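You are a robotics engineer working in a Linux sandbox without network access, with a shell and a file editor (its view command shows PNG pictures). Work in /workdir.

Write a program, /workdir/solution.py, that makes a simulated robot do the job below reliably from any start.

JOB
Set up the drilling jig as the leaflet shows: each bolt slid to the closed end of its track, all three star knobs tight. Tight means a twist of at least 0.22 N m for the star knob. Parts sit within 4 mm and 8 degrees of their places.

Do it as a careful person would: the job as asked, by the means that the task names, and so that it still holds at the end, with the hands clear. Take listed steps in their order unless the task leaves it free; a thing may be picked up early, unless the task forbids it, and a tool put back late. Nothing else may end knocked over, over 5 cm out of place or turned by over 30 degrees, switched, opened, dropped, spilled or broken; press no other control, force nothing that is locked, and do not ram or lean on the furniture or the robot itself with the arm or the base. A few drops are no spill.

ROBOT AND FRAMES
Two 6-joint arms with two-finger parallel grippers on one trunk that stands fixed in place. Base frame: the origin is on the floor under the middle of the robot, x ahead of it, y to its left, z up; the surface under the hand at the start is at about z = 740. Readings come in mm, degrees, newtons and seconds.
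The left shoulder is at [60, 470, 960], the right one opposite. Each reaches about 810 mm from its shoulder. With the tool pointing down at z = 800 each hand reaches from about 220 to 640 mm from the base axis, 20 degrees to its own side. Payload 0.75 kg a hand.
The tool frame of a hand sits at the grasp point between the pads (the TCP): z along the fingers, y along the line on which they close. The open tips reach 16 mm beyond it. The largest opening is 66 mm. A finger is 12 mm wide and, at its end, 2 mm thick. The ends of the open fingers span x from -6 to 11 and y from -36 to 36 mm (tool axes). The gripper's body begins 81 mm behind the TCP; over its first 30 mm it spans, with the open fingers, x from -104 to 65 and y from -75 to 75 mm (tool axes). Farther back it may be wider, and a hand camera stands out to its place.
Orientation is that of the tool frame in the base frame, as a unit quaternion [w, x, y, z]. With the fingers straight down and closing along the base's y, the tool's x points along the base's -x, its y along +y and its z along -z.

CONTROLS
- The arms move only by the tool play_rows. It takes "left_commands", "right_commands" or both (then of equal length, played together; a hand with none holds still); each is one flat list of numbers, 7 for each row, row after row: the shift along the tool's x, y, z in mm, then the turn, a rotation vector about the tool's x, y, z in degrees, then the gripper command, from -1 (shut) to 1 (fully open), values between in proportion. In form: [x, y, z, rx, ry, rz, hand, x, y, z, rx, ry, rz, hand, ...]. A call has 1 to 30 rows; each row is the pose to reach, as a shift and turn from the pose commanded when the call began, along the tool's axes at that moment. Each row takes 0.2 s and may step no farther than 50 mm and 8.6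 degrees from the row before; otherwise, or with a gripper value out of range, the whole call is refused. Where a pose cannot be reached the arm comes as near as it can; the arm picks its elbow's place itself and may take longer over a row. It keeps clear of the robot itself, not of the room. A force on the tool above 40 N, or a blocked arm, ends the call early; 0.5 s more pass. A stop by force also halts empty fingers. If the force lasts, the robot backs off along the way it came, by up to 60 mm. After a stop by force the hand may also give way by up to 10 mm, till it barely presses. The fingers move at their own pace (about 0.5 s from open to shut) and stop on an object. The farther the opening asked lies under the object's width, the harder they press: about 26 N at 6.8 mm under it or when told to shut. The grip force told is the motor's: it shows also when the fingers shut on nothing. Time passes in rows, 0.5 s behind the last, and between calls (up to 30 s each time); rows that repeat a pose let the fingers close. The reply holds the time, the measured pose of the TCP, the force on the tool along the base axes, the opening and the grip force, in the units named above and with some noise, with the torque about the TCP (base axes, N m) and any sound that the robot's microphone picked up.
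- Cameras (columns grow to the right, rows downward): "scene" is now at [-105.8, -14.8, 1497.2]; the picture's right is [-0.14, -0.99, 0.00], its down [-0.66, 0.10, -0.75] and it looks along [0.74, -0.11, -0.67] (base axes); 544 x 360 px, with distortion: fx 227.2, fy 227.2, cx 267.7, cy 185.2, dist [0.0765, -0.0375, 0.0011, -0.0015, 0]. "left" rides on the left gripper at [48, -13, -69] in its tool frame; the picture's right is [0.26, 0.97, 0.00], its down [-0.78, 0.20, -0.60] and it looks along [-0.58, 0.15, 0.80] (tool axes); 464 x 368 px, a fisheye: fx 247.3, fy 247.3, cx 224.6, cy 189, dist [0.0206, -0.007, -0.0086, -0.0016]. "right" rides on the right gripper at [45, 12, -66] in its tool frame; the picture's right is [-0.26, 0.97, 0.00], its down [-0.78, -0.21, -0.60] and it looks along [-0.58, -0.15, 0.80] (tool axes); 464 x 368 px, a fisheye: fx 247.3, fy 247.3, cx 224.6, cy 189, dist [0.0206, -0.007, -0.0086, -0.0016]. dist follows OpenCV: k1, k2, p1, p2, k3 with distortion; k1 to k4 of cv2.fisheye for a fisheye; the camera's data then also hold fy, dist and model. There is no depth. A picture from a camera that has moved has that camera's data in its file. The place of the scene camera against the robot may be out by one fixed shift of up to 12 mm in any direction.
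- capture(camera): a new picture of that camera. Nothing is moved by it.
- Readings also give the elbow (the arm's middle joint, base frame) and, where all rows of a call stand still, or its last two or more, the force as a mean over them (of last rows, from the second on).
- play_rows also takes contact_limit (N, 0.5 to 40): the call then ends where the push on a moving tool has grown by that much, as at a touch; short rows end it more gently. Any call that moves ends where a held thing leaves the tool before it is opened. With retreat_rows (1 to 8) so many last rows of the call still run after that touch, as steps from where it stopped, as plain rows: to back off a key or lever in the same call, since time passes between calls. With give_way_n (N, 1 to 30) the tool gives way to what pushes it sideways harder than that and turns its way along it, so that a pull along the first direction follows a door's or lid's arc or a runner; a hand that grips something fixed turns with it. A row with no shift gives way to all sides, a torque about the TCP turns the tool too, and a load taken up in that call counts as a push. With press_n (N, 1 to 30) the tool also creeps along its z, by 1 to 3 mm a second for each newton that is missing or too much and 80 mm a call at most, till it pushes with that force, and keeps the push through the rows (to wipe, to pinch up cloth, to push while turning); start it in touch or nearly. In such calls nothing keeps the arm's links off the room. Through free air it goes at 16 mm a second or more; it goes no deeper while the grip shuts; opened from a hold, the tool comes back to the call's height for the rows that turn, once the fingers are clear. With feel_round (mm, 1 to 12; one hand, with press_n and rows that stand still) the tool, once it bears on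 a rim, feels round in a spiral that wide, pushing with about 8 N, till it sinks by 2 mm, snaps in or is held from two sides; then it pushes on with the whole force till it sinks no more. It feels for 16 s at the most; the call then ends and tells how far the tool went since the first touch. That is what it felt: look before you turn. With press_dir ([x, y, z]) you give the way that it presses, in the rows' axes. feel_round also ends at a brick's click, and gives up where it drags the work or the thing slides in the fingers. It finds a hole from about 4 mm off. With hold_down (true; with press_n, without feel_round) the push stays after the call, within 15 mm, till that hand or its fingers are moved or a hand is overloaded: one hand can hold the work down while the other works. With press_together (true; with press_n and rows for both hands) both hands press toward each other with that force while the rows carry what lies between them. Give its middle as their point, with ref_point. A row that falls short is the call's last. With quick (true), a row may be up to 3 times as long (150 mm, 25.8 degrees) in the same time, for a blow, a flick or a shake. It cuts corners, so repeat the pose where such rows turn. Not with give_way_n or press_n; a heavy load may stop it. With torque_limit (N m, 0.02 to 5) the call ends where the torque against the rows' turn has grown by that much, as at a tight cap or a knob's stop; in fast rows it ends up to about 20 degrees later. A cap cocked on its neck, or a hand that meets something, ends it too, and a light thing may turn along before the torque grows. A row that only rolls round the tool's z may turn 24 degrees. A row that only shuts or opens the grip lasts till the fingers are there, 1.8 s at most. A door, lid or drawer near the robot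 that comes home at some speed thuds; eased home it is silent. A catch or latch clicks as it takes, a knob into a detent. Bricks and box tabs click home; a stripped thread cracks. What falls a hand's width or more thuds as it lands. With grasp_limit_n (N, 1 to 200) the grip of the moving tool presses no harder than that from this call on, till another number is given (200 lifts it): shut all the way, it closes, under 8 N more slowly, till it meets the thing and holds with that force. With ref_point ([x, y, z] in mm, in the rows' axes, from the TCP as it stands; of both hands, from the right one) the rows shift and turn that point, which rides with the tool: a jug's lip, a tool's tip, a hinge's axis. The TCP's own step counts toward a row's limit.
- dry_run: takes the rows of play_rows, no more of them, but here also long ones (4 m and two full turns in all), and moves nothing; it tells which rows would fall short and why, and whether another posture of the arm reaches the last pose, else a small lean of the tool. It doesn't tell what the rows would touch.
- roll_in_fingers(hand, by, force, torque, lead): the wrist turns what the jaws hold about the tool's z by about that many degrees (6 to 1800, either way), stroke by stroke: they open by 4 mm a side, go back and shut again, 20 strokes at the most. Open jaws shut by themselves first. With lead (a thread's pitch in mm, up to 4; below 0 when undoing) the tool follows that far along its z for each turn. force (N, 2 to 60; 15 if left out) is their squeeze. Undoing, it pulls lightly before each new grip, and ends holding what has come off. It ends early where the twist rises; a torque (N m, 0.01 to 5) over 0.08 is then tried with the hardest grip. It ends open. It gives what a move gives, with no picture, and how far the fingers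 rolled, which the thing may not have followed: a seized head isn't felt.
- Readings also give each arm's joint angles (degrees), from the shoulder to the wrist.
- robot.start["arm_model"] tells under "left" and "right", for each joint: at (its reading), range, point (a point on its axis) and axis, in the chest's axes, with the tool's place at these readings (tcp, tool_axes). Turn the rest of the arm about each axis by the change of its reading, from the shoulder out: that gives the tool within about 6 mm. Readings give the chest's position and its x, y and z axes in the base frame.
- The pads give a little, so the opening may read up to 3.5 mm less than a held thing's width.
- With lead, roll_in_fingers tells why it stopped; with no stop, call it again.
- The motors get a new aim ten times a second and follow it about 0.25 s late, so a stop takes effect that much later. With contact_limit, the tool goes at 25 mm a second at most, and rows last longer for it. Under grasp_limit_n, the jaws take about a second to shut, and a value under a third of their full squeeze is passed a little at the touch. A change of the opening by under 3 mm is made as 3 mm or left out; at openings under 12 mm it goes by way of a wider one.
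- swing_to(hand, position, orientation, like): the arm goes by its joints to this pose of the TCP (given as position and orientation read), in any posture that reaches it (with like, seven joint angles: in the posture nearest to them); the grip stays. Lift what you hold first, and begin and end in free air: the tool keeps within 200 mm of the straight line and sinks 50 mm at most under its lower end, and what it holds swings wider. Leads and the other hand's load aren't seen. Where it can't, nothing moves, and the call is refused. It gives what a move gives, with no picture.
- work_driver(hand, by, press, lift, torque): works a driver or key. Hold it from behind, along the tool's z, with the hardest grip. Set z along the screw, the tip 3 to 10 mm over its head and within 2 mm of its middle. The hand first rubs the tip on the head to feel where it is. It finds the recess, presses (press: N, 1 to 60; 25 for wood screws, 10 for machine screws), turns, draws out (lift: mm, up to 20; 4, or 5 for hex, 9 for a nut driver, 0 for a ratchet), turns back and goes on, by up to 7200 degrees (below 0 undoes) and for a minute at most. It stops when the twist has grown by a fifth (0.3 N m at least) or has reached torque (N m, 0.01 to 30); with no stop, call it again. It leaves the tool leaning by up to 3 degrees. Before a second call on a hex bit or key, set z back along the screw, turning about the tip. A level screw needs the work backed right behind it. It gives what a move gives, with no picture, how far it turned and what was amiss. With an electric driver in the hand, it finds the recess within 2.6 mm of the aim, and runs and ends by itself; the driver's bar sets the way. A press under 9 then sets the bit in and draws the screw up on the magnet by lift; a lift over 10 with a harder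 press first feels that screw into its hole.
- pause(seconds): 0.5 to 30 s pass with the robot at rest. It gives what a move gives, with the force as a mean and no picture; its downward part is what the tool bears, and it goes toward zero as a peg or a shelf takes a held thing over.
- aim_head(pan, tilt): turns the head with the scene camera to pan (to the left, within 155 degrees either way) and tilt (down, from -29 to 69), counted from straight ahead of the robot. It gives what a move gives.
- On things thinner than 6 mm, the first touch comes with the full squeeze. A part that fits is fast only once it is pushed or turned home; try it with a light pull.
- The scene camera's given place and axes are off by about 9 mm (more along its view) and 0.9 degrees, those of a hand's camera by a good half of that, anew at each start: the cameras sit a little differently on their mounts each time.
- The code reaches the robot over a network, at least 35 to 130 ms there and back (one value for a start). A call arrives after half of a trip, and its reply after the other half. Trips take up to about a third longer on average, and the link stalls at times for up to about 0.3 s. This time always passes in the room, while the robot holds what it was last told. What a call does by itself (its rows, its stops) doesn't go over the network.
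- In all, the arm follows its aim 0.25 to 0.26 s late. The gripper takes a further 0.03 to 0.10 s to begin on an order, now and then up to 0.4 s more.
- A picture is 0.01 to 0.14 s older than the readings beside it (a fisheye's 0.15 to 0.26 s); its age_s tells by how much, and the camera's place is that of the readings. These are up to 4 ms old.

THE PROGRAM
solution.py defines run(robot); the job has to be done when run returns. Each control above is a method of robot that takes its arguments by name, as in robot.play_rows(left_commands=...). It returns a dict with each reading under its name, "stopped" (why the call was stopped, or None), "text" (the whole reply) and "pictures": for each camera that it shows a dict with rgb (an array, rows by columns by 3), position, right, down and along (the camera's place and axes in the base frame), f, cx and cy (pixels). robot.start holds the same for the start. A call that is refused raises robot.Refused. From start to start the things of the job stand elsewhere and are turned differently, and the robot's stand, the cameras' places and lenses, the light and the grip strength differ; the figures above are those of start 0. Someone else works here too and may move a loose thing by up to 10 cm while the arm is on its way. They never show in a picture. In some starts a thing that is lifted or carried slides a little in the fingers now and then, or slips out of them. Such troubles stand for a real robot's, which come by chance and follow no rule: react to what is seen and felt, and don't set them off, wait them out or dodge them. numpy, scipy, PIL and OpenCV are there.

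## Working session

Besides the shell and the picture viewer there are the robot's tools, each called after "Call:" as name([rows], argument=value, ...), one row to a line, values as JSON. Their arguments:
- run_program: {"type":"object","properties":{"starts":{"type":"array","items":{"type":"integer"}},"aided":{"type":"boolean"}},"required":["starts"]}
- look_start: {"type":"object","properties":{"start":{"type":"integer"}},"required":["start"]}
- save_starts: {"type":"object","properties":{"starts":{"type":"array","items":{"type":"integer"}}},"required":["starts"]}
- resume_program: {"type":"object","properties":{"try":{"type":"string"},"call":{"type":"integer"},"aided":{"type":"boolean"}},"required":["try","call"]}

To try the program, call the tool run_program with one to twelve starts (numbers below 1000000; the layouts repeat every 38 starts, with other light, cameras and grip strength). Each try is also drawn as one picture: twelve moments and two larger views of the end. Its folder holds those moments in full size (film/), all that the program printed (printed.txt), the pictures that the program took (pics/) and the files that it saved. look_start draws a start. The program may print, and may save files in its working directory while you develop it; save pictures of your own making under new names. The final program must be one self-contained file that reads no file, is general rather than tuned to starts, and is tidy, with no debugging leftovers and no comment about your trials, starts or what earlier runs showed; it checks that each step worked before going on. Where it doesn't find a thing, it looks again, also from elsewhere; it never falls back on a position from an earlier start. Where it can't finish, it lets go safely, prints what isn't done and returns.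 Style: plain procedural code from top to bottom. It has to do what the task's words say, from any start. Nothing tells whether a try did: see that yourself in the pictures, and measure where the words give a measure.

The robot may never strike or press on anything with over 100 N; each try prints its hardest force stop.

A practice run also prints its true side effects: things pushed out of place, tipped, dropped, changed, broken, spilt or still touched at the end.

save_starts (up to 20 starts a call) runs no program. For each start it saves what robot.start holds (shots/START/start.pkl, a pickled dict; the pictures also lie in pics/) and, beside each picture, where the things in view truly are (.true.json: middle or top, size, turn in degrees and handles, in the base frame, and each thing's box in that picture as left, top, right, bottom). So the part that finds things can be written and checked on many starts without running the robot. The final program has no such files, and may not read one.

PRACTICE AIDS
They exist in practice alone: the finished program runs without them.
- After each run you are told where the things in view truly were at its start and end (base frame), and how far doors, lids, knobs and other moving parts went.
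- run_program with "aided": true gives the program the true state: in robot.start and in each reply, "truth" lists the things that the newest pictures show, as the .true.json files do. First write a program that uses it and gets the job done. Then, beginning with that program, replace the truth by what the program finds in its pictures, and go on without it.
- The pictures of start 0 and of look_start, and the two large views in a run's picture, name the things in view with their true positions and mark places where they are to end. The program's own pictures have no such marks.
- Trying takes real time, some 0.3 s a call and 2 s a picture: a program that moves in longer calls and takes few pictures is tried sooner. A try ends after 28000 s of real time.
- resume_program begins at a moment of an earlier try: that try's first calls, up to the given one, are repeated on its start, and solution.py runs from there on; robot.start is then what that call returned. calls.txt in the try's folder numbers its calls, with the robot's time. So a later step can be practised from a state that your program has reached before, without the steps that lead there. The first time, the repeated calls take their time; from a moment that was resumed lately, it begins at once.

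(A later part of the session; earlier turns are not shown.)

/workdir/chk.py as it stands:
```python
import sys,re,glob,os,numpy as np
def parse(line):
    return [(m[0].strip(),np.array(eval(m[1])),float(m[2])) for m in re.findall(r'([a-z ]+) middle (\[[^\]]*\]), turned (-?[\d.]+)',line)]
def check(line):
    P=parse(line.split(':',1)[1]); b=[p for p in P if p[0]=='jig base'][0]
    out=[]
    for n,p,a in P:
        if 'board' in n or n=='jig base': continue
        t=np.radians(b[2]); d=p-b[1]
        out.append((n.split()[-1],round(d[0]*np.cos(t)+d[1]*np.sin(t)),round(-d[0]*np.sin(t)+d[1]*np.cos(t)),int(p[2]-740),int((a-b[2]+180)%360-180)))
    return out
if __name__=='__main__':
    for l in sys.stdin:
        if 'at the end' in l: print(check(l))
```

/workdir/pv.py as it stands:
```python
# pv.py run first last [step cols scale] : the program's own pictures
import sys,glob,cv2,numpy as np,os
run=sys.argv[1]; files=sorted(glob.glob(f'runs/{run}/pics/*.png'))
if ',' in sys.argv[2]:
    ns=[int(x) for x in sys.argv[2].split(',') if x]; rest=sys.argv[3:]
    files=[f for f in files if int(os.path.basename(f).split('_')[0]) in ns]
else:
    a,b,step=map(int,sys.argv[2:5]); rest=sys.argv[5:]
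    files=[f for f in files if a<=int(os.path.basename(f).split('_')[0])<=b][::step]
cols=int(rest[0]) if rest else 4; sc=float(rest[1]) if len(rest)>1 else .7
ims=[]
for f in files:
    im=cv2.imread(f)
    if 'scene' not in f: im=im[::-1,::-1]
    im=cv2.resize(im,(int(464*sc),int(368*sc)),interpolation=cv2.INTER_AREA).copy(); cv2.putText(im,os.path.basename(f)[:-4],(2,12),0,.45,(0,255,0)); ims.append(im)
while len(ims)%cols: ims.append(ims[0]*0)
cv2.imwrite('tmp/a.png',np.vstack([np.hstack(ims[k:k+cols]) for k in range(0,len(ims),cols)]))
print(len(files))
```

```bash
cd /workdir && cat > end048.txt <<'EOF'
truly, at the end (base frame, mm): jig base middle [351.0, 72.0, 753.0], turned 83.0 degrees; backing insert middle [396.0, 87.0, 760.0], turned 83.0 degrees; jig fence middle [304.0, 79.0, 782.0], turned 83.0 degrees; fence stop middle [330.0, 35.0, 792.0], turned 82.0 degrees; star knob middle [271.0, -18.0, 802.0], turned -12.0 degrees; star knob middle [296.0, 180.0, 802.0], turned -135.0 degrees; star knob middle [324.0, 36.0, 834.0], turned 43.0 degrees
truly, at the end (base frame, mm): jig base middle [399.0, 6.0, 753.0], turned -69.0 degrees; backing insert middle [367.0, -28.0, 760.0], turned -159.0 degrees; jig fence middle [443.0, 24.0, 782.0], turned -69.0 degrees; fence stop middle [400.0, 46.0, 792.0], turned -65.0 degrees; star knob middle [427.0, 124.0, 802.0], turned -138.0 degrees; star knob middle [498.0, -63.0, 802.0], turned 107.0 degrees; star knob middle [407.0, 50.0, 834.0], turned -49.0 degrees
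EOF
python chk.py < end048.txt; for r in runs/048_*; do echo $r $(grep "   true" $r/notes.txt | tail -1 | cut -c1-260); done; grep -n "STEP\|PRINT\|CRASH\|scene twice" runs/048_start2013/notes.txt; head -60 runs/048_start2013/notes.txt | cut -c1-200
```

```text
[('insert', 20, -43, 20, 0), ('fence', 1, 48, 42, 0), ('stop', -39, 16, 52, -1), ('knob', -99, 68, 62, -95), ('knob', 100, 68, 62, 142), ('knob', -39, 22, 94, -40)]
[('insert', 20, -42, 20, -90), ('fence', -1, 48, 42, 0), ('stop', -37, 15, 52, 4), ('knob', -100, 68, 62, -69), ('knob', 100, 68, 62, 176), ('knob', -38, 23, 94, 20)]
runs/048_start1011 [846 1390s] true insert [ 21 -42 19] 90 1; fence [ 0 48 41] 0 1; stop [-39 16 51] 1 1; bolt [101 68 37] -6 1; bolt [-39 23 70] 84 1; knob [101 68 60] -154 1; knob [-99 69 62] 23 1; knob [-39 23 94] 22 1;
runs/048_start2008 [970 1510s] true insert [ 20 -42 20] -180 0; fence [ 1 48 42] 0 0; stop [-39 16 52] -2 0; bolt [100 68 39] 175 0; bolt [-39 23 71] 88 0; bolt [-100 68 39] 177 0; knob [-100 68 62] 157 0; knob [100 68 62] -125 0; knob [-39 23 94] 84 0;
runs/048_start2009 [823 1302s] true insert [ 20 -41 20] 90 0; fence [ 1 48 42] 0 0; stop [-40 15 52] -1 0; bolt [-40 22 71] -96 0; bolt [-100 67 39] 174 0; bolt [101 67 39] -5 0; knob [101 67 62] -102 0; knob [-100 67 62] -34 0; knob [-40 22 94] -161 0;
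runs/048_start2010 [805 1319s] true insert [ 20 -42 20] 90 0; fence [ 1 48 42] 0 0; stop [-40 16 52] -1 0; bolt [101 67 39] -6 0; bolt [-100 68 39] -6 0; bolt [-39 23 71] 83 0; knob [-39 23 94] 23 0; knob [101 67 62] -162 0; knob [-100 68 62] 140 0;
runs/048_start2011 [888 1466s] true insert [ 19 -41 21] 90 1; fence [ 0 48 41] 0 1; stop [-40 16 52] -2 1; bolt [-40 23 70] 81 1; knob [-101 68 61] -156 1; knob [99 69 62] 148 1; knob [-40 24 94] -128 1;
runs/048_start2012 [861 1349s] true insert [ 20 -42 20] -89 0; fence [ 0 48 42] 0 0; stop [-40 15 52] -1 0; bolt [99 69 39] -5 0; bolt [-41 22 71] 91 0; knob [-100 67 62] 24 0; knob [99 69 62] -41 0; knob [-41 22 94] 26 0;
runs/048_start2013 [1099 1886s] true insert [ 20 -42 20] -90 0; fence [-1 48 42] 0 0; stop [-37 15 52] 4 0; bolt [-38 23 71] -96 0; bolt [-100 68 39] 175 0; bolt [100 68 39] -5 0; knob [-100 68 62] -69 0; knob [100 68 62] 176 0; knob [-38 23 94] 20 0;
runs/048_start2014 [750 1259s] true insert [ 21 -42 20] 0 0; fence [ 0 48 42] 0 0; stop [-40 16 52] -1 0; bolt [-100 67 39] 175 0; bolt [100 68 39] -5 0; bolt [-40 23 71] 84 0; knob [-100 67 62] -157 0; knob [-40 23 94] 26 0; knob [100 68 62] 90 0;
runs/048_start2015 [784 1261s] true insert [ 20 -42 20] -180 0; fence [-1 48 42] 0 0; stop [-41 17 52] -1 0; bolt [-40 23 71] -99 0; bolt [99 68 39] 174 0; bolt [-101 68 39] 174 0; knob [99 68 62] -156 0; knob [-101 68 62] 54 0; knob [-40 23 94] 111 0;
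runs/048_start2016 [842 1360s] true insert [ 20 -41 21] 90 1; fence [ 0 49 41] 0 1; stop [-38 17 52] 0 1; bolt [99 69 39] 175 1; bolt [-39 24 71] -99 1; knob [-39 24 94] -9 1; knob [99 69 62] -157 1; knob [-101 68 61] -159 1;
runs/048_start3005 [747 1266s] true insert [ 20 -43 20] 0 0; fence [ 1 48 42] 0 0; stop [-39 16 52] -1 0; bolt [-39 22 71] 83 0; bolt [-99 68 39] -6 0; bolt [100 68 39] -6 0; knob [-99 68 62] -95 0; knob [100 68 62] 142 0; knob [-39 22 94] -40 0;
runs/048_start3008 [773 1273s] true insert [ 20 -42 21] -90 1; fence [ 1 48 41] -1 1; stop [-41 16 52] 0 1; bolt [-100 68 37] 175 1; bolt [100 67 39] -6 1; bolt [-40 23 70] -97 1; knob [100 68 62] -98 1; knob [-100 68 61] -37 1; knob [-40 23 94] 7 1;
1:[23 62s] PRINT Trouble: the base was not recognised
2:[59 168s] PRINT Trouble: the base was not recognised
3:[86 244s] scene twice [ 0.3  0.   0.1  0.  -0.1 -0. ]
14:[131 334s] STEP the insert
51:[187 409s] STEP the first bolt
78:[255 511s] STEP the second bolt
124:[370 709s] STEP the second bolt
130:[372 712s] STEP the first bolt
136:[375 722s] STEP the fence
194:[452 805s] STEP the first knob
280:[570 1016s] STEP the second knob
349:[660 1161s] STEP the third bolt
398:[768 1332s] STEP the third bolt
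405:[770 1338s] STEP the stop
439:[814 1419s] STEP the third knob
603:[1012 1724s] PRINT Trouble: the base has come too near the edge
612:[1027 1756s] PRINT Trouble: the left arm was stopped (stopped in row 5 (left hand): the arm was blocked; the commanded pose is now the measured one)
632:[1061 1827s] STEP the third knob
671:[1100 1890s] PRINT The jig is set up.
[23 62s] PRINT Trouble: the base was not recognised
[59 168s] PRINT Trouble: the base was not recognised
[86 244s] scene twice [ 0.3  0.   0.1  0.  -0.1 -0. ]
[99 263s] parts fe 0.66 kn 0.68 kn 0.63 kn 0.52 bo 0.40 bo 0.29 bo 0.23
[112 294s] parts fe 0.66 kn 0.68 kn 0.63 kn 0.52 bo 0.40 bo 0.29 bo 0.23 st 0.86 in 0.63
[112 294s] place cost 16.36 staying 21.11
[112 294s] drag [515.2 -37.5 740. ] 170.93 -> [423.  -57.5 740. ] -149.07
[115 305s]  base [ 2.4  1.3 -0.8  0.1 -0.4 -0.1] 0.83 [7.8 8. ]
[126 324s]  lag [12.4  3.9  2.2  0.  -1.1 -0.1]
[131 334s]  base [ 1.6  0.6  0.7  0.2 -0.4 -0.3] 0.8 [7.6 8.6]
[131 334s]  dragged to [430.5 -53.7 740. ] -148.13
[131 334s] place cost 13.52 staying 13.15
[131 334s] checkpoint 131 cpu 42
[131 334s] STEP the insert
[131 334s] take insert right cost 0.0 grip 3 lean 1.85 to None
[134 344s]  loose insert True [ 400.4 -368.6  753.5] moved [ 0.4 -0.2 -0.4 -1.5  0.9 -0.1] m 0.77 tilt 0.16
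[139 351s]  took True w 48.8
[139 351s] checkpoint 139 cpu 42
[141 356s]  load insert w 48.8 moved [-0.3  0.1  0.2 -0.3  0.1 -0. ] m 0.88
[141 356s]  base [-1.8 -4.7 -0.4 -0.5 -0.1  0.1] 0.89 [8.8 9.2]
[146 360s]  load insert w 48.8 moved [ 0.   0.1 -0.   0.1 -0.   0.1] m 0.88
[146 360s]  base [ 0.3  0.1 -0.  -0.5 -0.2  0.1] 0.89 [8.7 9.2]
[146 360s]  hover 0 0 0 [-1.1  1.2  4.   0.5  0.2 -0.1]
[146 360s]   sink [-1.1  1.2  4.   0.5  0.2 -0.1] -0.52
[149 363s]   sink [ 1.4  0.8  3.8  0.4 -0.3  0.2] 1.73
[152 365s]   sink [-0.6 -1.4  0.3  0.   0.2 -0.1] 0.73
[155 368s]   sink [-0.3  0.7 -0.5  0.4  0.2 -0.4] 2.46
[156 369s]   sink [-0.6  0.9 -1.4  0.4  0.2 -0.4] 4.05
[157 371s]   sink [-0.1  0.5 -2.7  0.2 -0.4 -0.2] 2.79
[158 372s]   sink [-0.   0.7 -2.7  0.3 -0.4 -0.2] 5.31
[159 374s]   sink [-0.2  1.4 -2.8  0.4 -0.  -0.3] 5.14
[165 381s]  load insert w 48.8 moved [-0.7  0.2  0.6  0.2 -1.4  0.2] m 0.63
[165 381s]  base [-0.   0.8 -0.  -0.4 -0.2 -0.1] 0.9 [8.7 9.1]
[165 381s]  hover 0 0 0 [-1.9  1.4  9.9  1.5  0.4  0.1]
[165 381s]   sink [-1.9  1.4  9.9  1.5  0.4  0.1] -2.27
[168 384s]   sink [-0.7  0.   8.9  1.1  0.1 -0.1] -0.73
[171 386s]   sink [-0.8 -0.9  5.5  0.9  0.1 -0.1] -1.56
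[174 388s]   sink [ 2.5  2.1  3.1  1.6 -0.7 -0. ] -1.62
[176 390s]   sink [-0.6 -0.1  1.7  1.   0.1  0.2] -0.45
[179 392s]   sink [-0.1  0.1 -0.8  1.   0.  -0.1] -0.47
[180 393s]   sink [-0.1  0.2 -3.8  1.   0.  -0.1] -0.87
[181 394s]   sink [-0.3  0.2 -6.4  1.   0.  -0.1] -0.97
[182 394s]  load insert w 48.8 moved [ 1.9  0.2 -1.6 -0.1 -0.8 -0.1] m 0.66
[182 394s]  base [-0.3 -0.6 -0.3 -0.5 -0.2  0.1] 0.88 [8.4 9. ]
[182 394s]  leads [-9.1 -8.8 -7.3 -7.6 -9.1 -8.8 -7.3 -7.6] [-0.9 -1.   1.8  1.8 -0.3 -0.3]
[182 394s]   sink [-0.2 -1.3  1.8  1.7  0.6 -0.4] -1.45
[187 409s]  base [ 1.6  2.9 -0.3 -0.1 -0.2 -0.1] 0.83 [7.9 9.1]
[187 409s]  laid [ 0.5 -0.1  0.6  0.8 -0.1  0. ] 0.62 0.0
[187 409s]    true insert [ 20 -42  20] -90 0;
[187 409s] checkpoint 187 cpu 44
[187 409s] STEP the first bolt
[187 409s] take bolt left cost 1.06 grip 4 lean 11.65 to None
[190 418s]  loose bolt True [573.9 208.7 769.7] moved [-0.1 -2.6  0.5 -0.  -1.9  1. ] m 0.73 tilt 0.27
[195 425s]  took True w 6.3
[195 425s] checkpoint 195 cpu 44
[198 434s]  load bolt w 6.3 moved [-0.4 -0.1 -0.1 -0.1  1.7  0.5] m 0.64
[198 434s]  base [-3.1 -1.1  0.   0.   0.  -0.1] 0.86 [8.7 8.4]
[206 440s]  base [0.  0.2 0.1 0.1 0.1 0. ] 0.84 [8.5 8.2]
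[206 440s]  stood [-2.5 -0.6 -0.   0.  -0.1  0.2] 0.65 w 44.3
[211 444s]  base [ 0.1 -0.  -0.1 -0.   0.  -0. ] 0.84 [8.7 8.1]
```

View /workdir/runs/048_start2013/film.png

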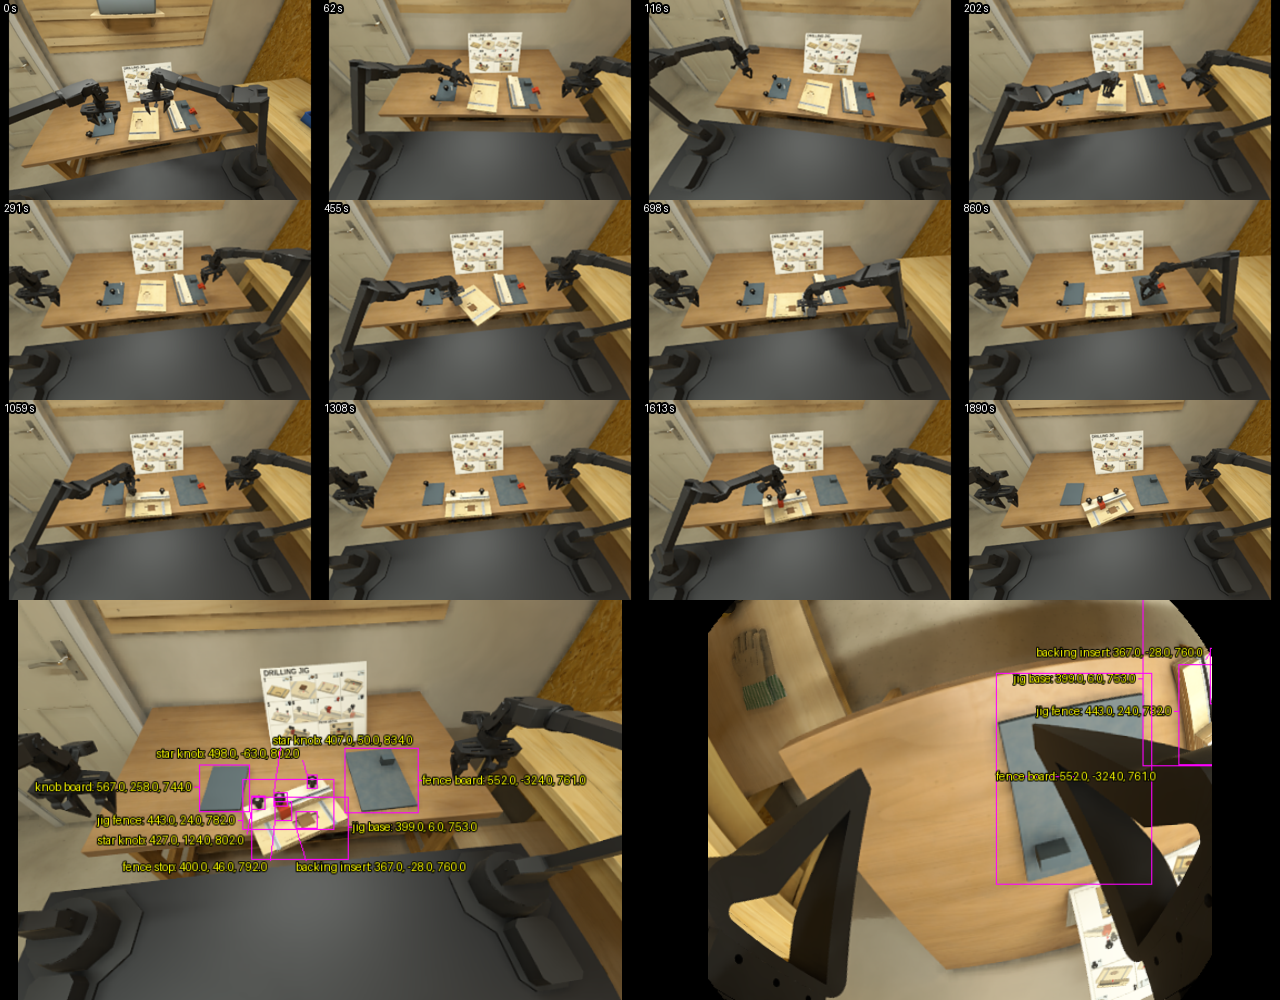

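```bash
cd /workdir && sed -n 405,671p runs/048_start2013/notes.txt | grep -v "  sink\|   fence\| load " | cut -c1-150
```

```text
[770 1338s] STEP the stop
[770 1338s] take stop right cost 1.55 grip 63 lean 4.48 to None
[774 1353s]  loose stop True [ 549.4 -420.9  756.2] moved [ 0.1  2.3  2.5  1.3 -0.  -0.3] m 0.82 tilt 30.15
[779 1360s]  took True w 35.1
[779 1360s] checkpoint 779 cpu 91
[783 1377s]  base [-3.1 -0.2  0.3 -0.1  0.4  0.3] 0.61 [8.7 4.9]
[787 1381s]  base [ 0.2  0.2  0.4 -0.1  0.4 -0. ] 0.56 [8.8 4.5]
[787 1381s]  hover 0 0 0 [-1.3  0.2  4.  -0.7  0.1  0.1]
[799 1391s]  base [ 0.2  0.  -0.1 -0.1  0.5  0. ] 0.62 [8.9 5. ]
[799 1391s]  leads [-4.7] [-4.3 -0.2 27.3  0.6  0.3  0. ]
[814 1419s]  base [ 3.6 -3.1  0.1 -0.3  0.1 -0.2] 0.72 [7.2 7.2]
[814 1419s]    stop [-1.9 -1.1 -0.7 -0.  -0.1  0.4] 0.63
[814 1419s]  laid [-1.6 -0.9 -1.5  0.  -0.2  0.6] 0.71 -1.63
[814 1419s]    true insert [ 20 -42  20] -90 0; fence [-1 48 42] -1 0; stop [-42  15  52] 0 0; bolt [-41  23  70] -90 0; bolt [-99  69  39] 174 0; bol
[814 1419s] checkpoint 814 cpu 94
[814 1419s] STEP the third knob
[816 1421s]  base [ 0.2 -0.3  0.4 -0.2  0.1 -0. ] 0.7 [7. 7.]
[816 1421s]    stop [-2.  -1.  -0.5 -0.  -0.1  0.4] 0.53
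[816 1421s]  laid [-1.7 -1.  -1.3  0.3 -0.3  0.3] 0.67 -1.72
[816 1421s] take knob left cost 5.74 grip 1 lean 16.05 to (array([426., 250., 740.]), 0)
[818 1426s]  loose knob True [658.2 307.3 764.5] moved [ 2.4  1.8 -2.4  1.1  0.6  5.2] m 0.8 tilt 0.23
[823 1434s]  took True w 35.5
[828 1445s] take knob left cost 1.1 grip 0 lean 0.0 to None
[831 1453s]  loose knob True [429.6 249.  757.1] moved [ 0.8 -1.7 -1.4 -0.1 -0.2  0.9] m 0.86 tilt 0.21
[836 1460s]  took True w 35.5
[836 1460s] checkpoint 836 cpu 96
[838 1464s]  base [-1.2  1.  -0.3 -0.3  0.  -0.1] 0.63 [7.  5.4]
[838 1464s]    stop [-2.1 -1.2 -0.4  0.1 -0.1  0.4] 0.58
[841 1468s]  base [-3.1 -2.2 -2.2 -0.7  0.6 -0. ] 0.63 [7.5 5.4]
[841 1468s]    stop [-1.9 -1.3 -0.3  0.1 -0.1  0.6] 0.54
[841 1468s]  hover 0 0 0 [ 0.2 -0.2  4.3 -0.2 -0.2 -0.2]
[857 1486s]  base [ 2.7  2.4 -0.4 -0.3  0.1  0. ] 0.61 [7.3 5.1]
[857 1486s]    stop [-0.5 -0.2 -0.4  0.  -0.1 -0.5] 0.59
[857 1486s]  hover 0 0 0 [-3.6  3.8  3.4  1.1 -0.1  1.2]
[863 1492s]  base [ 0.2 -0.4 -0.2 -0.3  0.1 -0. ] 0.64 [7.7 5.6]
[863 1492s]    stop [-1.   0.1 -0.4  0.  -0.1 -0.5] 0.57
[863 1492s]  hover 0 -1.4 0 [0.1 1.1 6.1 0.4 0.2 0. ]
[882 1512s]  base [-1.  -0.7 -0.6 -0.3  0.2  0. ] 0.64 [7.7 5.2]
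[882 1512s]    stop [ 0.2  0.3 -0.5  0.  -0.1 -0.1] 0.62
[882 1512s]  hover -1.4 0 0 [-2.4  2.   1.   0.4  0.4 -0.3]
[889 1520s]  base [ 1.1  1.  -0.3 -0.3 -0.  -0. ] 0.63 [7.6 5.2]
[889 1520s]    stop [ 0.2 -0.4 -0.3 -0.  -0.   0.6] 0.55
[889 1520s]  leads [-8.] [ 0.8 -1.   6.  -0.1  0.6 -1.3]
[890 1522s]  pressing [ 0.4 -1.3  6.2 -0.4 -0.6 -1.3] 0.1 38.19
[894 1528s]  base [-0.3  1.  -2.2 -0.3  0.1  1. ] 0.6 [8.  3.7]
[894 1528s]    stop [-0.1 -0.5 -0.5  0.2 -0.1  1.2] 0.63
[894 1528s]  knob [-0.4  0.5  5.8  0.7  0.4 51.6] 0.58 [-0.6 -0.1]
[896 1530s]  base [-0.1 -0.5 -0.  -0.1  0.1 -0.9] 0.64 [8.1 4.6]
[896 1530s]    stop [ 0.6 -0.3 -0.4  0.1 -0.   0.5] 0.62
[896 1530s]  knob [-0.9  0.5  5.3  0.1  0.9 -7.6] 0.58 [-0.3  0.2]
[900 1536s]   hold [ 0.4 -0.1 -0.2  0.2  0.1  0.2] pull 0.7 idle 0.06
[902 1542s]   stroke 140.48 0.05 35.5 to go -0.33
[905 1544s]  base [ 1.6  1.2  0.1 -0.2 -0.1  1.6] 0.59 [8.2 3.8]
[905 1544s]    stop [-0.3 -0.1 -0.5  0.1 -0.1  1.6] 0.67
[905 1544s]  knob [ 0.5 -0.2  4.1  0.1  0.5 16.8] 0.6 [ 0.2 -0.3]
[908 1550s]   hold [-1.2  1.5 -1.6  0.9  0.2  0.1] pull 0.88 idle 0.04
[910 1555s]   stroke 140.34 0.04 35.5 to go 0.18
[913 1558s]  base [-2.5 -2.3  0.2 -0.2  0.2 -1.3] 0.68 [8.  5.2]
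[913 1558s]    stop [ 0.1  0.3 -0.6  0.1 -0.1  0.7] 0.62
[913 1558s]  knob [-0.4  0.2  3.3 -0.   0.8 16.6] 0.62 [-0.3  0.5]
[917 1565s]   hold [-0.   1.1  2.4  0.7 -0.5  0.1] pull 0.7 idle 0.08
[919 1571s]   stroke 139.98 0.07 35.5 to go -0.3
[922 1574s]  base [-6.4 -1.3  0.3  0.  -0.1  2. ] 0.62 [8.1 4.5]
[922 1574s]    stop [ 4.3 -0.3 -0.1  0.  -0.  -1. ] 0.65
[922 1574s]  knob [ 1.3  0.2  1.4  0.2  0.6 17.8] 0.65 [ 5.6 -0.2]
[926 1581s]   hold [-0.4  0.   0.8 -0.7  0.   0. ] pull 3.5 idle 0.07
[928 1588s]   stroke 140.38 0.05 35.5 to go 5.6
[931 1590s]  base [-2.7 -1.6 -0.2 -0.1 -0.2  1.1] 0.64 [7.9 4.9]
[931 1590s]    stop [ 1.3 -0.5 -0.1 -0.   0.  -1.6] 0.45
[931 1590s]  knob [ 6.7  0.4  0.6  0.4  0.2 18. ] 0.64 [ 8.1 -0.3]
[935 1597s]   hold [ 0.   0.3  1.2 -0.5  0.3 -0.1] pull 3.5 idle 0.06
[937 1607s]   stroke 140.36 0.03 35.5 to go 8.05
[940 1610s]  base [-3.1 -3.2  0.1 -0.   0.1  1.5] 0.7 [8.  5.7]
[940 1610s]    stop [ 2.9  0.2 -0.2  0.   0.  -0.7] 0.23
[940 1610s]  knob [ 9.1  0.2 -0.8 -0.1  0.3 14.6] 0.67 [9.1 0.2]
[942 1614s]   hold [ 0.  -0.3  0.3  0.2  0.1  0. ] pull 3.5 idle 0.04
[944 1624s]   stroke 140.55 0.06 35.5 to go 9.05
[947 1627s]  base [-5.3 -5.5  0.2 -0.3  0.2  0.9] 0.67 [7.9 5.4]
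[947 1627s]    stop [ 1.9  0.  -0.1  0.   0.  -0.2] 0.21
[947 1627s]  knob [13.   0.2 -1.8 -0.   0.3 11.3] 0.67 [13.   0.2]
[951 1634s]   hold [-0.4 -0.1  0.1  0.   0.1  0.1] pull 3.5 idle 0.07
[953 1642s]   <play_rows> stopped in row 24 (left hand): the torque grew by the amount asked 
[953 1642s]   stroke 127.84 -0.47 35.5 to go 13.0
[954 1643s]   twist 129.68 0.37 35.5
[955 1644s]   twist 133.72 0.41 35.5
[958 1647s]  base [-0.2  2.7  0.2 -0.1  0.3 -0.5] 0.64 [8.2 4.6]
[958 1647s]    stop [ 1.2 -0.6  0.1  0.   0.   0.7] 0.17
[958 1647s]  knob [ 5.8  0.4 -1.8  0.4  0.7 18.7] 0.62 [5.8 0.4]
[958 1647s]  tight 5.76
[960 1649s]  base [ 0.7 -0.6  0.3 -0.1  0.1 -1.1] 0.65 [8.  4.7]
[960 1649s]    stop [ 1.1 -0.3  0.1  0.   0.   0.7] 0.19
[960 1649s]  knob [ 6.   0.4 -1.7  0.1  0.4 18.6] 0.65 [6.  0.4]
[964 1655s]   hold [ 0.3 -0.1 -3.1  0.2  0.1 -0.3] pull 0 idle 0.08
[969 1661s]  base [-1.2 -0.9  0.2 -0.   0.2 -1.5] 0.59 [8.1 4.1]
[969 1661s]    stop [ 1.  -0.8 -0.1  0.   0.  -0.2] 0.15
[969 1661s]  knob [ 6.   0.5 -1.4  0.5  0.4 45.1] 0.59 [6.  0.5]
[973 1668s]   hold [-0.3  1.4  2.  -0.4 -0.2  0.1] pull 3.5 idle 0.07
[975 1674s]   <play_rows> stopped in row 12 (left hand): the torque grew by the amount asked 
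[975 1674s]   stroke 9.24 -0.46 35.5 to go 6.02
[976 1676s]   twist 11.65 0.38 35.5
[977 1677s]   twist 15.19 0.39 35.5
[980 1679s]  base [-7.4 -3.4 -0.8  0.7 -0.  -1. ] 0.63 [8.  4.5]
[980 1679s]    stop [ 1.3 -0.8  0.2  0.   0.   0.4] 0.19
[980 1679s]  knob [ 4.7 -0.3 -1.5  0.3  0.5 20.2] 0.65 [ 4.7 -0.3]
[980 1679s]  tight 4.73
[982 1681s]  base [-0.8 -0.5 -0.8  0.7  0.2  0.7] 0.64 [8.1 4.8]
[982 1681s]    stop [ 1.2 -0.8  0.   0.   0.   0.1] 0.25
[982 1681s]  knob [ 4.8  0.1 -1.6  0.1  0.5 20. ] 0.67 [4.8 0.1]
[985 1686s]   hold [-0.3  0.2 -1.7  0.1  0.2  0.3] pull 0 idle 0.03
[990 1692s]  base [-1.2 -0.9 -0.6  0.6  0.2 -0.6] 0.58 [8. 4.]
[990 1692s]    stop [ 4.7 -0.1 -0.   0.  -0.1  1.7] 0.32
[990 1692s]  knob [-0.7  0.4 -1.6  0.4  0.6 45.5] 0.59 [4.  0.2]
[994 1699s]   hold [-0.5  0.4 -1.1 -0.2 -0.1  0. ] pull 3.5 idle 0.07
[996 1706s]   <play_rows> stopped in row 11 (left hand): the torque grew by the amount asked 
[996 1706s]   stroke 2.28 -0.43 35.5 to go 3.97
[997 1707s]   twist 4.15 0.35 35.5
[998 1708s]   twist 7.9 0.41 35.5
[1001 1710s]  base [-9.3 -7.6 -0.7  0.5  0.5 -0.3] 0.64 [7.3 5. ]
[1001 1710s]    stop [ 4.6 -0.2 -0.3  0.1 -0.1  2.5] 0.5
[1001 1710s]  knob [-0.5  0.3 -1.5  0.1  0.3 26.3] 0.67 [4.1 0. ]
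[1001 1710s]  tight 4.07
[1003 1713s]  base [ 1.5  1.2 -0.8  0.8 -0.1 -1.9] 0.58 [7.7 4.4]
[1003 1713s]    stop [ 0.4 -0.5  0.2  0.   0.   0.6] 0.17
[1003 1713s]  knob [ 3.4 -0.6 -1.2  0.4  0.6 28.8] 0.55 [ 3.4 -0.6]
[1007 1718s]   hold [ 0.4  0.4 -1.7  0.2 -0.1 -0.2] pull 0 idle 0.07
[1012 1724s]  base [-0.5  0.  -0.8  0.9  0.2  0.6] 0.64 [8.2 4.7]
[1012 1724s]    stop [ 4.  -0.4 -0.2  0.  -0.   1.5] 0.29
[1012 1724s]  knob [ 3.2  0.4 -1.5  0.5  0.6 54.9] 0.64 [3.2 0.4]
[1012 1724s] PRINT Trouble: the base has come too near the edge
[1016 1732s]  base [ 1.9 -1.3 -0.6  0.5  0.1  1.4] 0.67 [6.8 6.5]
[1016 1732s]    stop [ 4.3 -0.2 -0.1 -0.  -0.   1.4] 0.53
[1016 1732s] place cost 5.97 staying 10.78
[1016 1732s] drag [390.7  32.1 740. ] -84.02 -> [438.   12.1 740. ] -34.02
[1018 1737s]  base [ 2.  -0.4 -0.2  0.3 -0.3  0. ] 0.8 [7.8 8.9]
[1026 1754s]  lag [-48.5 -12.1  -3.5   2.2   1.7 -11.2]
[1027 1756s]   <play_rows> stopped in row 5 (left hand): the arm was blocked 
[1027 1756s] PRINT Trouble: the left arm was stopped (stopped in row 5 (left hand): the arm was blocked; the commanded pose is now the measured one)
[1032 1770s]  base [104.  -35.5  -0.7   0.6   0.2  16.1] 0.57 [8.1 4.7]
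[1032 1770s]    stop [ 4.6 -0.6 -0.1 -0.   0.   2. ] 0.6
[1032 1770s] place cost 4.17 staying 20.48
[1032 1770s] drag [366.1 -77.  740. ] -67.93 -> [438.   3. 740.] -57.93
[1032 1770s] drag [366.1 -77.  740. ] -67.93 -> [402. -37. 740.] -62.93
[1034 1776s]  base [ 0.1 -0.7 -2.   0.5 -0.1 -0.2] 0.76 [8.1 8.6]
[1040 1788s]  lag [-6.1 -7.6 -8.5 -1.3  1.4  0.3]
[1045 1796s]  base [ 1.5  0.1 -0.   0.   0.1  0.5] 0.8 [8.3 7.7]
[1045 1796s]  dragged to [404.9 -35.4 740. ] -62.22
[1045 1796s]  dragged to [404.9 -35.4 740. ] -62.22
[1045 1796s] place cost 2.16 staying 8.04
[1045 1796s] drag [404.9 -35.4 740. ] -62.22 -> [423.    4.6 740. ] -62.22
[1048 1806s]  base [ 2.7 -2.9 -0.2 -0.6 -0.1 -0.2] 0.8 [7.9 8.9]
[1056 1819s]  lag [-9.6 -2.8 -6.7  0.4  0.4 -2.4]
[1061 1827s]  base [ 5.5  0.5  0.9 -0.4 -0.1 -3.4] 0.74 [8.2 7.1]
[1061 1827s]  dragged to [413.1  -8.  740. ] -67.99
[1061 1827s] place cost 2.53 staying 3.42
[1061 1827s] checkpoint 1061 cpu 125
[1061 1827s] STEP the third knob
[1063 1830s]  base [-1.7 -0.4  0.2 -0.3  0.1 -0.1] 0.65 [7.2 6.4]
[1063 1830s]    stop [ 4.4 -0.2  0.  -0.  -0.   1.3] 0.45
[1063 1830s]  knob [ 1.6  0.9 -3.  -0.2  0.1 -7.8] 0.68 [6.  0.7]
[1066 1836s]  base [-1.6  1.3  0.   0.   0.  -1.5] 0.57 [7.6 4.2]
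[1066 1836s]    stop [ 4.3 -0.6  0.1  0.  -0.1  2.1] 0.48
[1066 1836s]  knob [ 1.4  0.5 -2.3  0.2  0.2 50. ] 0.65 [ 5.7 -0. ]
[1070 1843s]   hold [-0.9  0.8 -3.7  0.2  0.2  0. ] pull 3.5 idle 0.07
[1072 1850s]   <play_rows> stopped in row 13 (left hand): the torque grew by the amount asked 
[1072 1850s]   stroke -2.52 -0.5 35.5 to go 5.67
[1073 1851s]   twist -0.89 0.42 35.5
[1076 1853s]  base [-5.  -2.6 -0.  -0.  -0.  -1. ] 0.7 [7.9 5.7]
[1076 1853s]    stop [ 4.2 -0.4 -0.   0.1 -0.1  2.6] 0.52
[1076 1853s]  knob [ 0.7  0.7 -1.2  0.   0.5 18.7] 0.68 [4.9 0.3]
[1076 1853s]  tight 4.85
[1078 1855s]  base [-0.1  0.3  0.2 -0.1  0.   0.5] 0.58 [7.8 4.2]
[1078 1855s]    stop [ 4.2 -0.7  0.1  0.1 -0.1  2.6] 0.44
[1078 1855s]  knob [ 0.7  0.5 -1.3  0.5  0.7 18.8] 0.65 [ 4.8 -0.2]
[1082 1860s]   hold [-0.2 -0.4 -3.2 -0.2 -0.  -0.2] pull 0 idle 0.07
[1087 1866s]  base [-1.2 -1.4  0.1 -0.   0.1 -1.3] 0.67 [8.  5.1]
[1087 1866s]    stop [ 4.4 -0.4 -0.2  0.1 -0.1  2.5] 0.55
[1087 1866s]  knob [-0.2  1.  -1.2  0.3  0.4 45. ] 0.6 [4.1 0.5]
[1091 1872s]   hold [ 0.4 -0.3  1.1 -0.1 -0.   0.2] pull 3.5 idle 0.08
[1093 1879s]   <play_rows> stopped in row 13 (left hand): the torque grew by the amount asked 
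[1093 1879s]   stroke -5.27 -0.43 35.5 to go 4.12
[1094 1880s]   twist -2.85 0.35 35.5
[1095 1881s]   twist 0.71 0.39 35.5
[1098 1883s]  base [-6.4 -2.   0.  -0.1  0.1  0.5] 0.68 [8.1 5.2]
[1098 1883s]    stop [ 3.5 -0.2  0.   0.  -0.1  3.3] 0.49
[1098 1883s]  knob [-0.5  0.6 -1.6  0.1  0.3 17.2] 0.64 [2.9 0.3]
[1098 1883s]  tight 2.94
[1099 1886s]    true insert [ 20 -42  20] -90 0; fence [-1 48 42] 0 0; stop [-37  15  52] 4 0; bolt [-38  23  71] -96 0; bolt [-100   68   39] 175 0; 
[1099 1886s] cpu 129.45
[1100 1890s] PRINT The jig is set up.
```

```bash
cd /workdir && ls runs/048_start2013/pics | grep png | sort -n | head -42 | tr '\n' ' '; python pv.py 048_start2013 1 100 1 7 0.45
```

```text
000_left.png 000_right.png 000_scene.png 002_left.png 005_right.png 007_scene.png 010_left.png 014_left.png 017_left.png 019_left.png 023_left.png 027_left.png 030_left.png 032_left.png 034_right.png 036_scene.png 039_left.png 043_left.png 047_left.png 050_left.png 054_left.png 060_right.png 062_right.png 065_right.png 067_right.png 070_right.png 074_right.png 078_right.png 079_left.png 081_right.png 083_scene.png 085_left.png 089_left.png 093_left.png 096_left.png 100_right.png 102_right.png 105_right.png 107_right.png 110_scene.png 111_scene.png 113_left.png 33
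```

View /workdir/tmp/a.png

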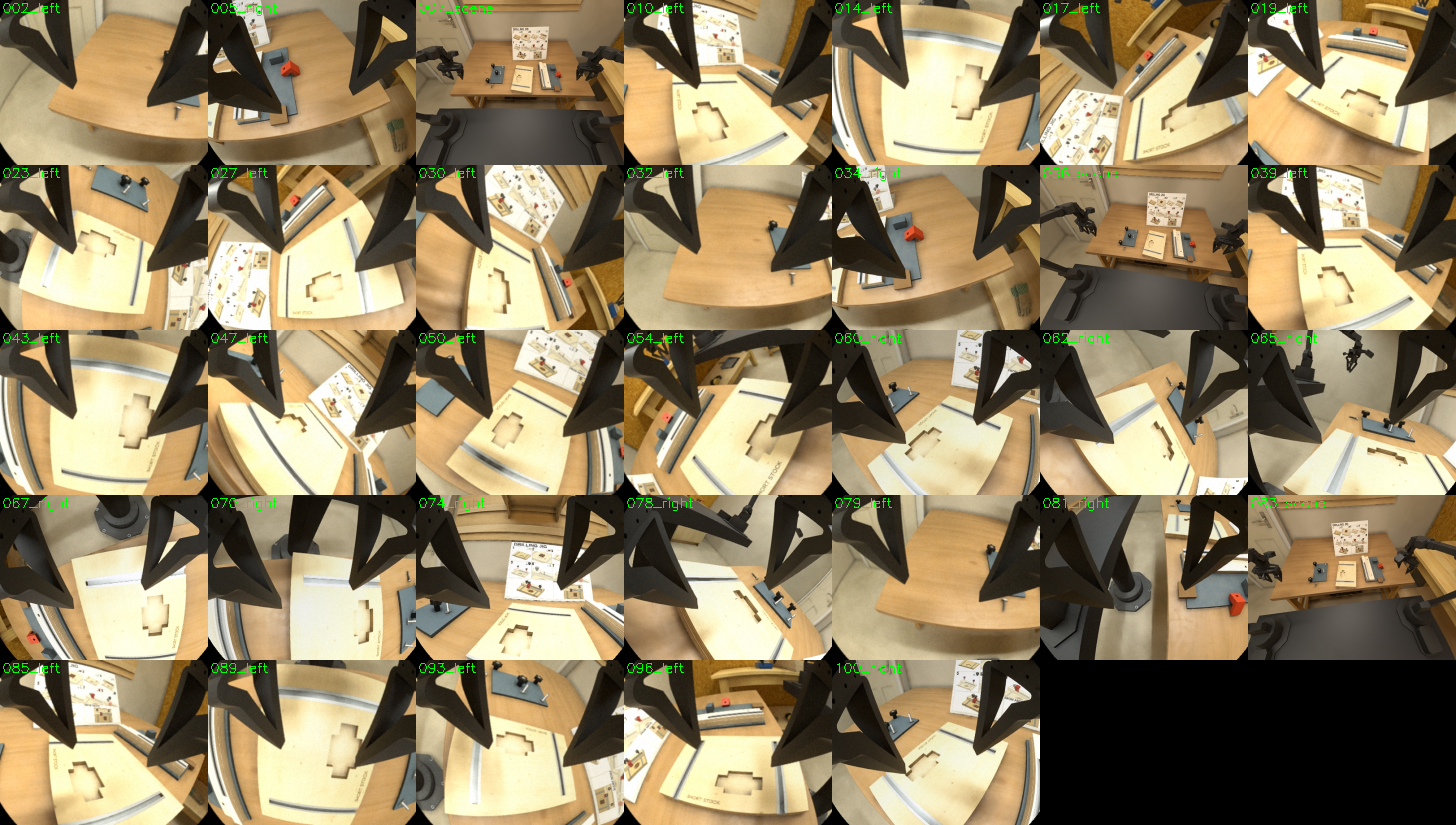

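```bash
cd /workdir && sed -n 1,58p src/d_motion.py; cat devtail.py; ls x*.py; cat x7.py 2>/dev/null | head -30
```

```text
# ---------------------------------------------------------------- moving an arm

FRICTION = np.array([0.25, 0.6, 0.4, 0.03, 0.03, 0.08])
MOST_SAG = np.array([3, 5, 5, 3, 4, 1])
ROLL_END = 172.5


def read_pose(reply, side):
    w, x, y, z = reply[side + '_orientation']
    pose = shift(*reply[side + '_position'])
    pose[:3, :3] = Rotation.from_quat([x, y, z, w]).as_matrix()
    return pose


def new_arm(robot, side):
    pose = read_pose(robot.start, side)
    q = inverse(side, pose)
    return {'robot': robot, 'side': side, 'errors': np.zeros(9), 'command': pose, 'q': q, 'aim': q,
            'way': np.zeros(6), 'sag': np.zeros(6), 'friction': FRICTION.copy(), 'opening': FULL_WIDTH,
            'width': robot.start[side + '_width'], 'reply': robot.start, 'load': None, 'mount': None, 'adrift': False,
            'given_mount': inv(pose) @ given_place(robot.start['pictures'][side])}


def tool(arm):
    return true_pose(arm['side'], arm['errors'], arm['q'])


def aimed(arm):
    """Where the tool would be if nothing held it back."""
    return true_pose(arm['side'], arm['errors'], arm['aim'])


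def note(arm, reply):
    arm['reply'], arm['width'] = reply, reply[arm['side'] + '_width']
    arm['q'] = inverse(arm['side'], read_pose(reply, arm['side']))


def resume(arm):
    """After a stop the command is where the arm is, but for a roll that shows at the next free move."""
    arm.update(aim=arm['q'], way=np.zeros(6), sag=np.zeros(6), command=forward(arm['side'], arm['q']), adrift=True)


def drive(arm, path, free=True, pace=(45.0, 8.0), rest=0, **options):
    """Play a path of joint angles, leading each joint by what its sag and friction will hold back.

    In free air the lag that remains at the end corrects the estimates of both.
    """
    side, before, old_way = arm['side'], arm['q'], arm['way']
    poses = [arm['command']]
    for q in path:
        q = np.r_[q[:5], np.clip(arm['aim'][5] + wrap(q[5] - arm['aim'][5]), -ROLL_END, ROLL_END)]
        arm['way'] = np.where(np.abs(q - arm['aim']) > 0.01, np.sign(q - arm['aim']), arm['way'])
        arm['aim'] = q
        pose = forward(side, q + arm['sag'] + arm['way'] * arm['friction'])
        step = gap(poses[-1], pose)
        poses += between(poses[-1], pose, 1 + int(max(norm(step[:3]) / pace[0], norm(step[3:]) / pace[1])))
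    poses = poses[1:] + poses[-1:] * rest
    for first in range(0, len(poses), 30):


# ================= development hooks
import pickle, os, sys, time, json, traceback
np.set_printoptions(precision=1, suppress=True, linewidth=200)
DEV = {'n': 0, 'views': None, 'truth': {}, 'log': None, 't0': time.process_time(), 'clock': 0, 'cell': None}
def say(*a):
    with open('notes.txt', 'a') as f: f.write(' '.join(['[%d %.0fs]' % (DEV['n'], DEV['clock'])] + [str(round(float(x), 2) if isinstance(x, (float, np.floating)) else x) for x in a]) + '\n')
class Logged:
    def __init__(s, robot):
        s.r = robot; s.start = robot.start; s.Refused = robot.Refused
        DEV['log'] = open('log.pkl', 'wb'); DEV['views'] = open('views.pkl', 'wb'); DEV['last'] = robot.start
        DEV['truth'] = robot.start.get('truth')
    def __getattr__(s, name):
        def call(**k):
            DEV['n'] += 1
            r = getattr(s.r, name)(**k)
            if r.get('truth') is not None and name == 'capture': DEV['truth'] = r['truth']
            DEV['clock'] = r.get('clock', DEV['clock'])
            pickle.dump((DEV['n'], name, k, {a: b for a, b in r.items() if a != 'pictures'}), DEV['log']); DEV['log'].flush()
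            if r.get('stopped') or r.get('heard'): say('  <%s>' % name, (r.get('stopped') or '').split(';')[0], r.get('heard') or '')
            return r
        return call
def keep_view(view, **more):
    v = {k: x for k, x in view.items() if k not in ('slopes', 'tone', 'free', 'legible')}
    view['n'] = DEV['n']; v.update(more, n=DEV['n'], truth=DEV['truth'], tag=DEV.get('tag'))
    pickle.dump(v, DEV['views']); DEV['views'].flush()
    return view
_snap, _look_over = snap, look_over
def snap(arm): return keep_view(_snap(arm), side=arm['side'], mount=arm['mount'], width=arm['width'], errors=arm['errors'])
def look_over(cell): return keep_view(_look_over(cell), side='scene')
def strip(cell):
    robot = cell.pop('robot'); keep = {s: (cell[s].pop('robot'), cell[s].pop('reply')) for s in SIDES}
    steps = cell['steps']; cell['steps'] = [(t['part'], t['done']) for t in steps]
    data = pickle.dumps((DEV['n'], cell)); cell['steps'] = steps
    cell['robot'] = robot; cell.setdefault('vain drags',0)
    for s in SIDES: cell[s]['robot'], cell[s]['reply'] = keep[s]
    return data
def checkpoint(cell, name):
    open('ck_%s.pkl' % name, 'wb').write(strip(cell)); say('checkpoint', name, 'cpu %.0f' % (time.process_time() - DEV['t0']))
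def restore(robot, path):
    DEV['n'], cell = pickle.load(open('/workdir/runs/' + path, 'rb')); cell['robot'] = robot
    for side in SIDES: cell[side].update(robot=robot, reply=robot.start); cell[side].setdefault('adrift',False)
    steps = steps_of_leaflet()
    for t, (part, done) in zip(steps, cell['steps']): t.update(part=part, done=done)
    cell['steps'] = steps
    return cell
def overlay(view, kind, pose):
    with open('fits.pkl', 'ab') as f: pickle.dump((view['n'], kind, pose), f)
def spy(name, after=None, before=None):
    inner = globals()[name]
    def outer(*a, **k):
        memo = before(*a, **k) if before else None
        r = inner(*a, **k)
        if after: after(r, memo, *a, **k)
        return r
    globals()[name] = outer
def true_of(name, near):
    c = [t for t in DEV['truth'] or [] if t['name'] == name]
    return min(c, key=lambda t: norm(np.array(t['centre']) - near)) if c else None
NAMES = {'bolt': 'track bolt', 'knob': 'star knob', 'stop': 'fence stop', 'insert': 'backing insert', 'fence': 'jig fence'}
def _refine_spy(r, m, *a, **k): DEV['fit'] = r
spy('refine', _refine_spy)
def _b(r, m, cell, view): say(' base', gap(m, r), 'm', DEV['fit']['match']); overlay(view, 'base', r)
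def _l(r, m, cell, view, part): say(' loose', part['kind'], r, centre(part), 'moved', gap(m, part['pose']), 'm', part['match'], 'tilt', tilt(part['pose'])); overlay(view, part['kind'], part['pose'])
spy('see_loose', _l, lambda cell, view, part: part['pose'])
def _h(r, m, arm, view): say(' load', arm['load']['kind'], 'w', arm['width'], 'moved', gap(m, arm['grip']), 'm', DEV['fit']['match']); overlay(view, arm['load']['kind'], arm['load']['pose'])
spy('see_load', _h, lambda arm, view: arm['grip'])
def _t0(cell, move):
    t = move['part']['pose'] @ KINDS[move['part']['kind']]['twins'][move['twin']] @ KINDS[move['part']['kind']]['grips'][move['grip']]
    say('take', move['part']['kind'], move['arm']['side'], 'cost', move['cost'], 'grip', move['grip'], 'lean', 180 - tilt(t), 'to', None if move['stage'] is None else (spot(move['stage']), round(float(tilt(move['stage'])))))
spy('take', lambda r, m, cell, move: say(' took', r, 'w', move['arm']['width']), _t0)
spy('drag_base', lambda r, m, cell, t: say(' dragged to', spot(cell['base']), heading(cell['base'])), lambda cell, t: say('drag', spot(cell['base']), heading(cell['base']), '->', spot(t), heading(t)))
spy('better_place', lambda r, m, *a: say('place cost', r[1], 'staying', r[2]))
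spy('gather', lambda r, m, cell, views: say('parts', ' '.join('%s %.2f' % (p['kind'][:2], p['match']) for p in cell['parts'])))
x1.py
x10.py
x2.py
x3.py
x4.py
x5.py
x6.py
x7.py
x8.py
x9.py
exec(open('/workdir/x6.py').read().split('def r'+'un(robot')[0])
def see_knob(cell, view, part):
    prior = belief(part['pose'], (0, 0, 30), [3, 3, 3, 1.5, 1.5, 8])
    fit = refine([view], KINDS['knob'], part['pose'], prior, (14, 10, 7, 5, 3, 2, 2))
    overlay(view,'knob',fit['pose']); say(' knob',gap(part['pose'],fit['pose']),fit['match'])
    part['pose'] = fit['pose']
def run(robot):
    robot=Logged(robot)
    try:
        cell=restore(robot,'024_start1/ck_on.pkl'); arm=cell['left']; step=steps_of_leaflet()[4]
        knob=fitted(cell,'knob')[0]
        roll(arm,165,10)
        knob['pose']=tool(arm)@inv(arm['grip'])
        for k in range(9):
            set_fingers(arm,54)
            for to in (15,-135): roll(arm,to,23)
            view=snap(arm); jig=see_jig(cell,view); see_knob(cell,view,knob); rel_truth(cell)
            there=spot(inv(jig)@knob['pose']); say(' there',there)
            goal=flat(*spot(knob['pose'],z=30)[:2],0,spot(jig,*step['way'][-1][:3,3])[2]+38)@nearest_twin('knob',turn('z',heading(knob['pose'])),tool(arm)@inv(DOWN))@DOWN
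            say(' off',offset(tool(arm),goal,(0,0,5)))
            for _ in range(3):
                off=trim(arm,goal,(0,0,5),0); say(' off',off)
                if norm(off[:2])<0.4: break
            set_fingers(arm,0)
            checkpoint(cell,'s%d'%k)
            try:
                for to in (-35,65,165): roll(arm,to,10,torque_limit=0.25)
            except Trouble as e:
                say('stop',arm['q'],arm['reply']['text']); break
            knob['pose']=knob['pose']@shift(z=-1)
```

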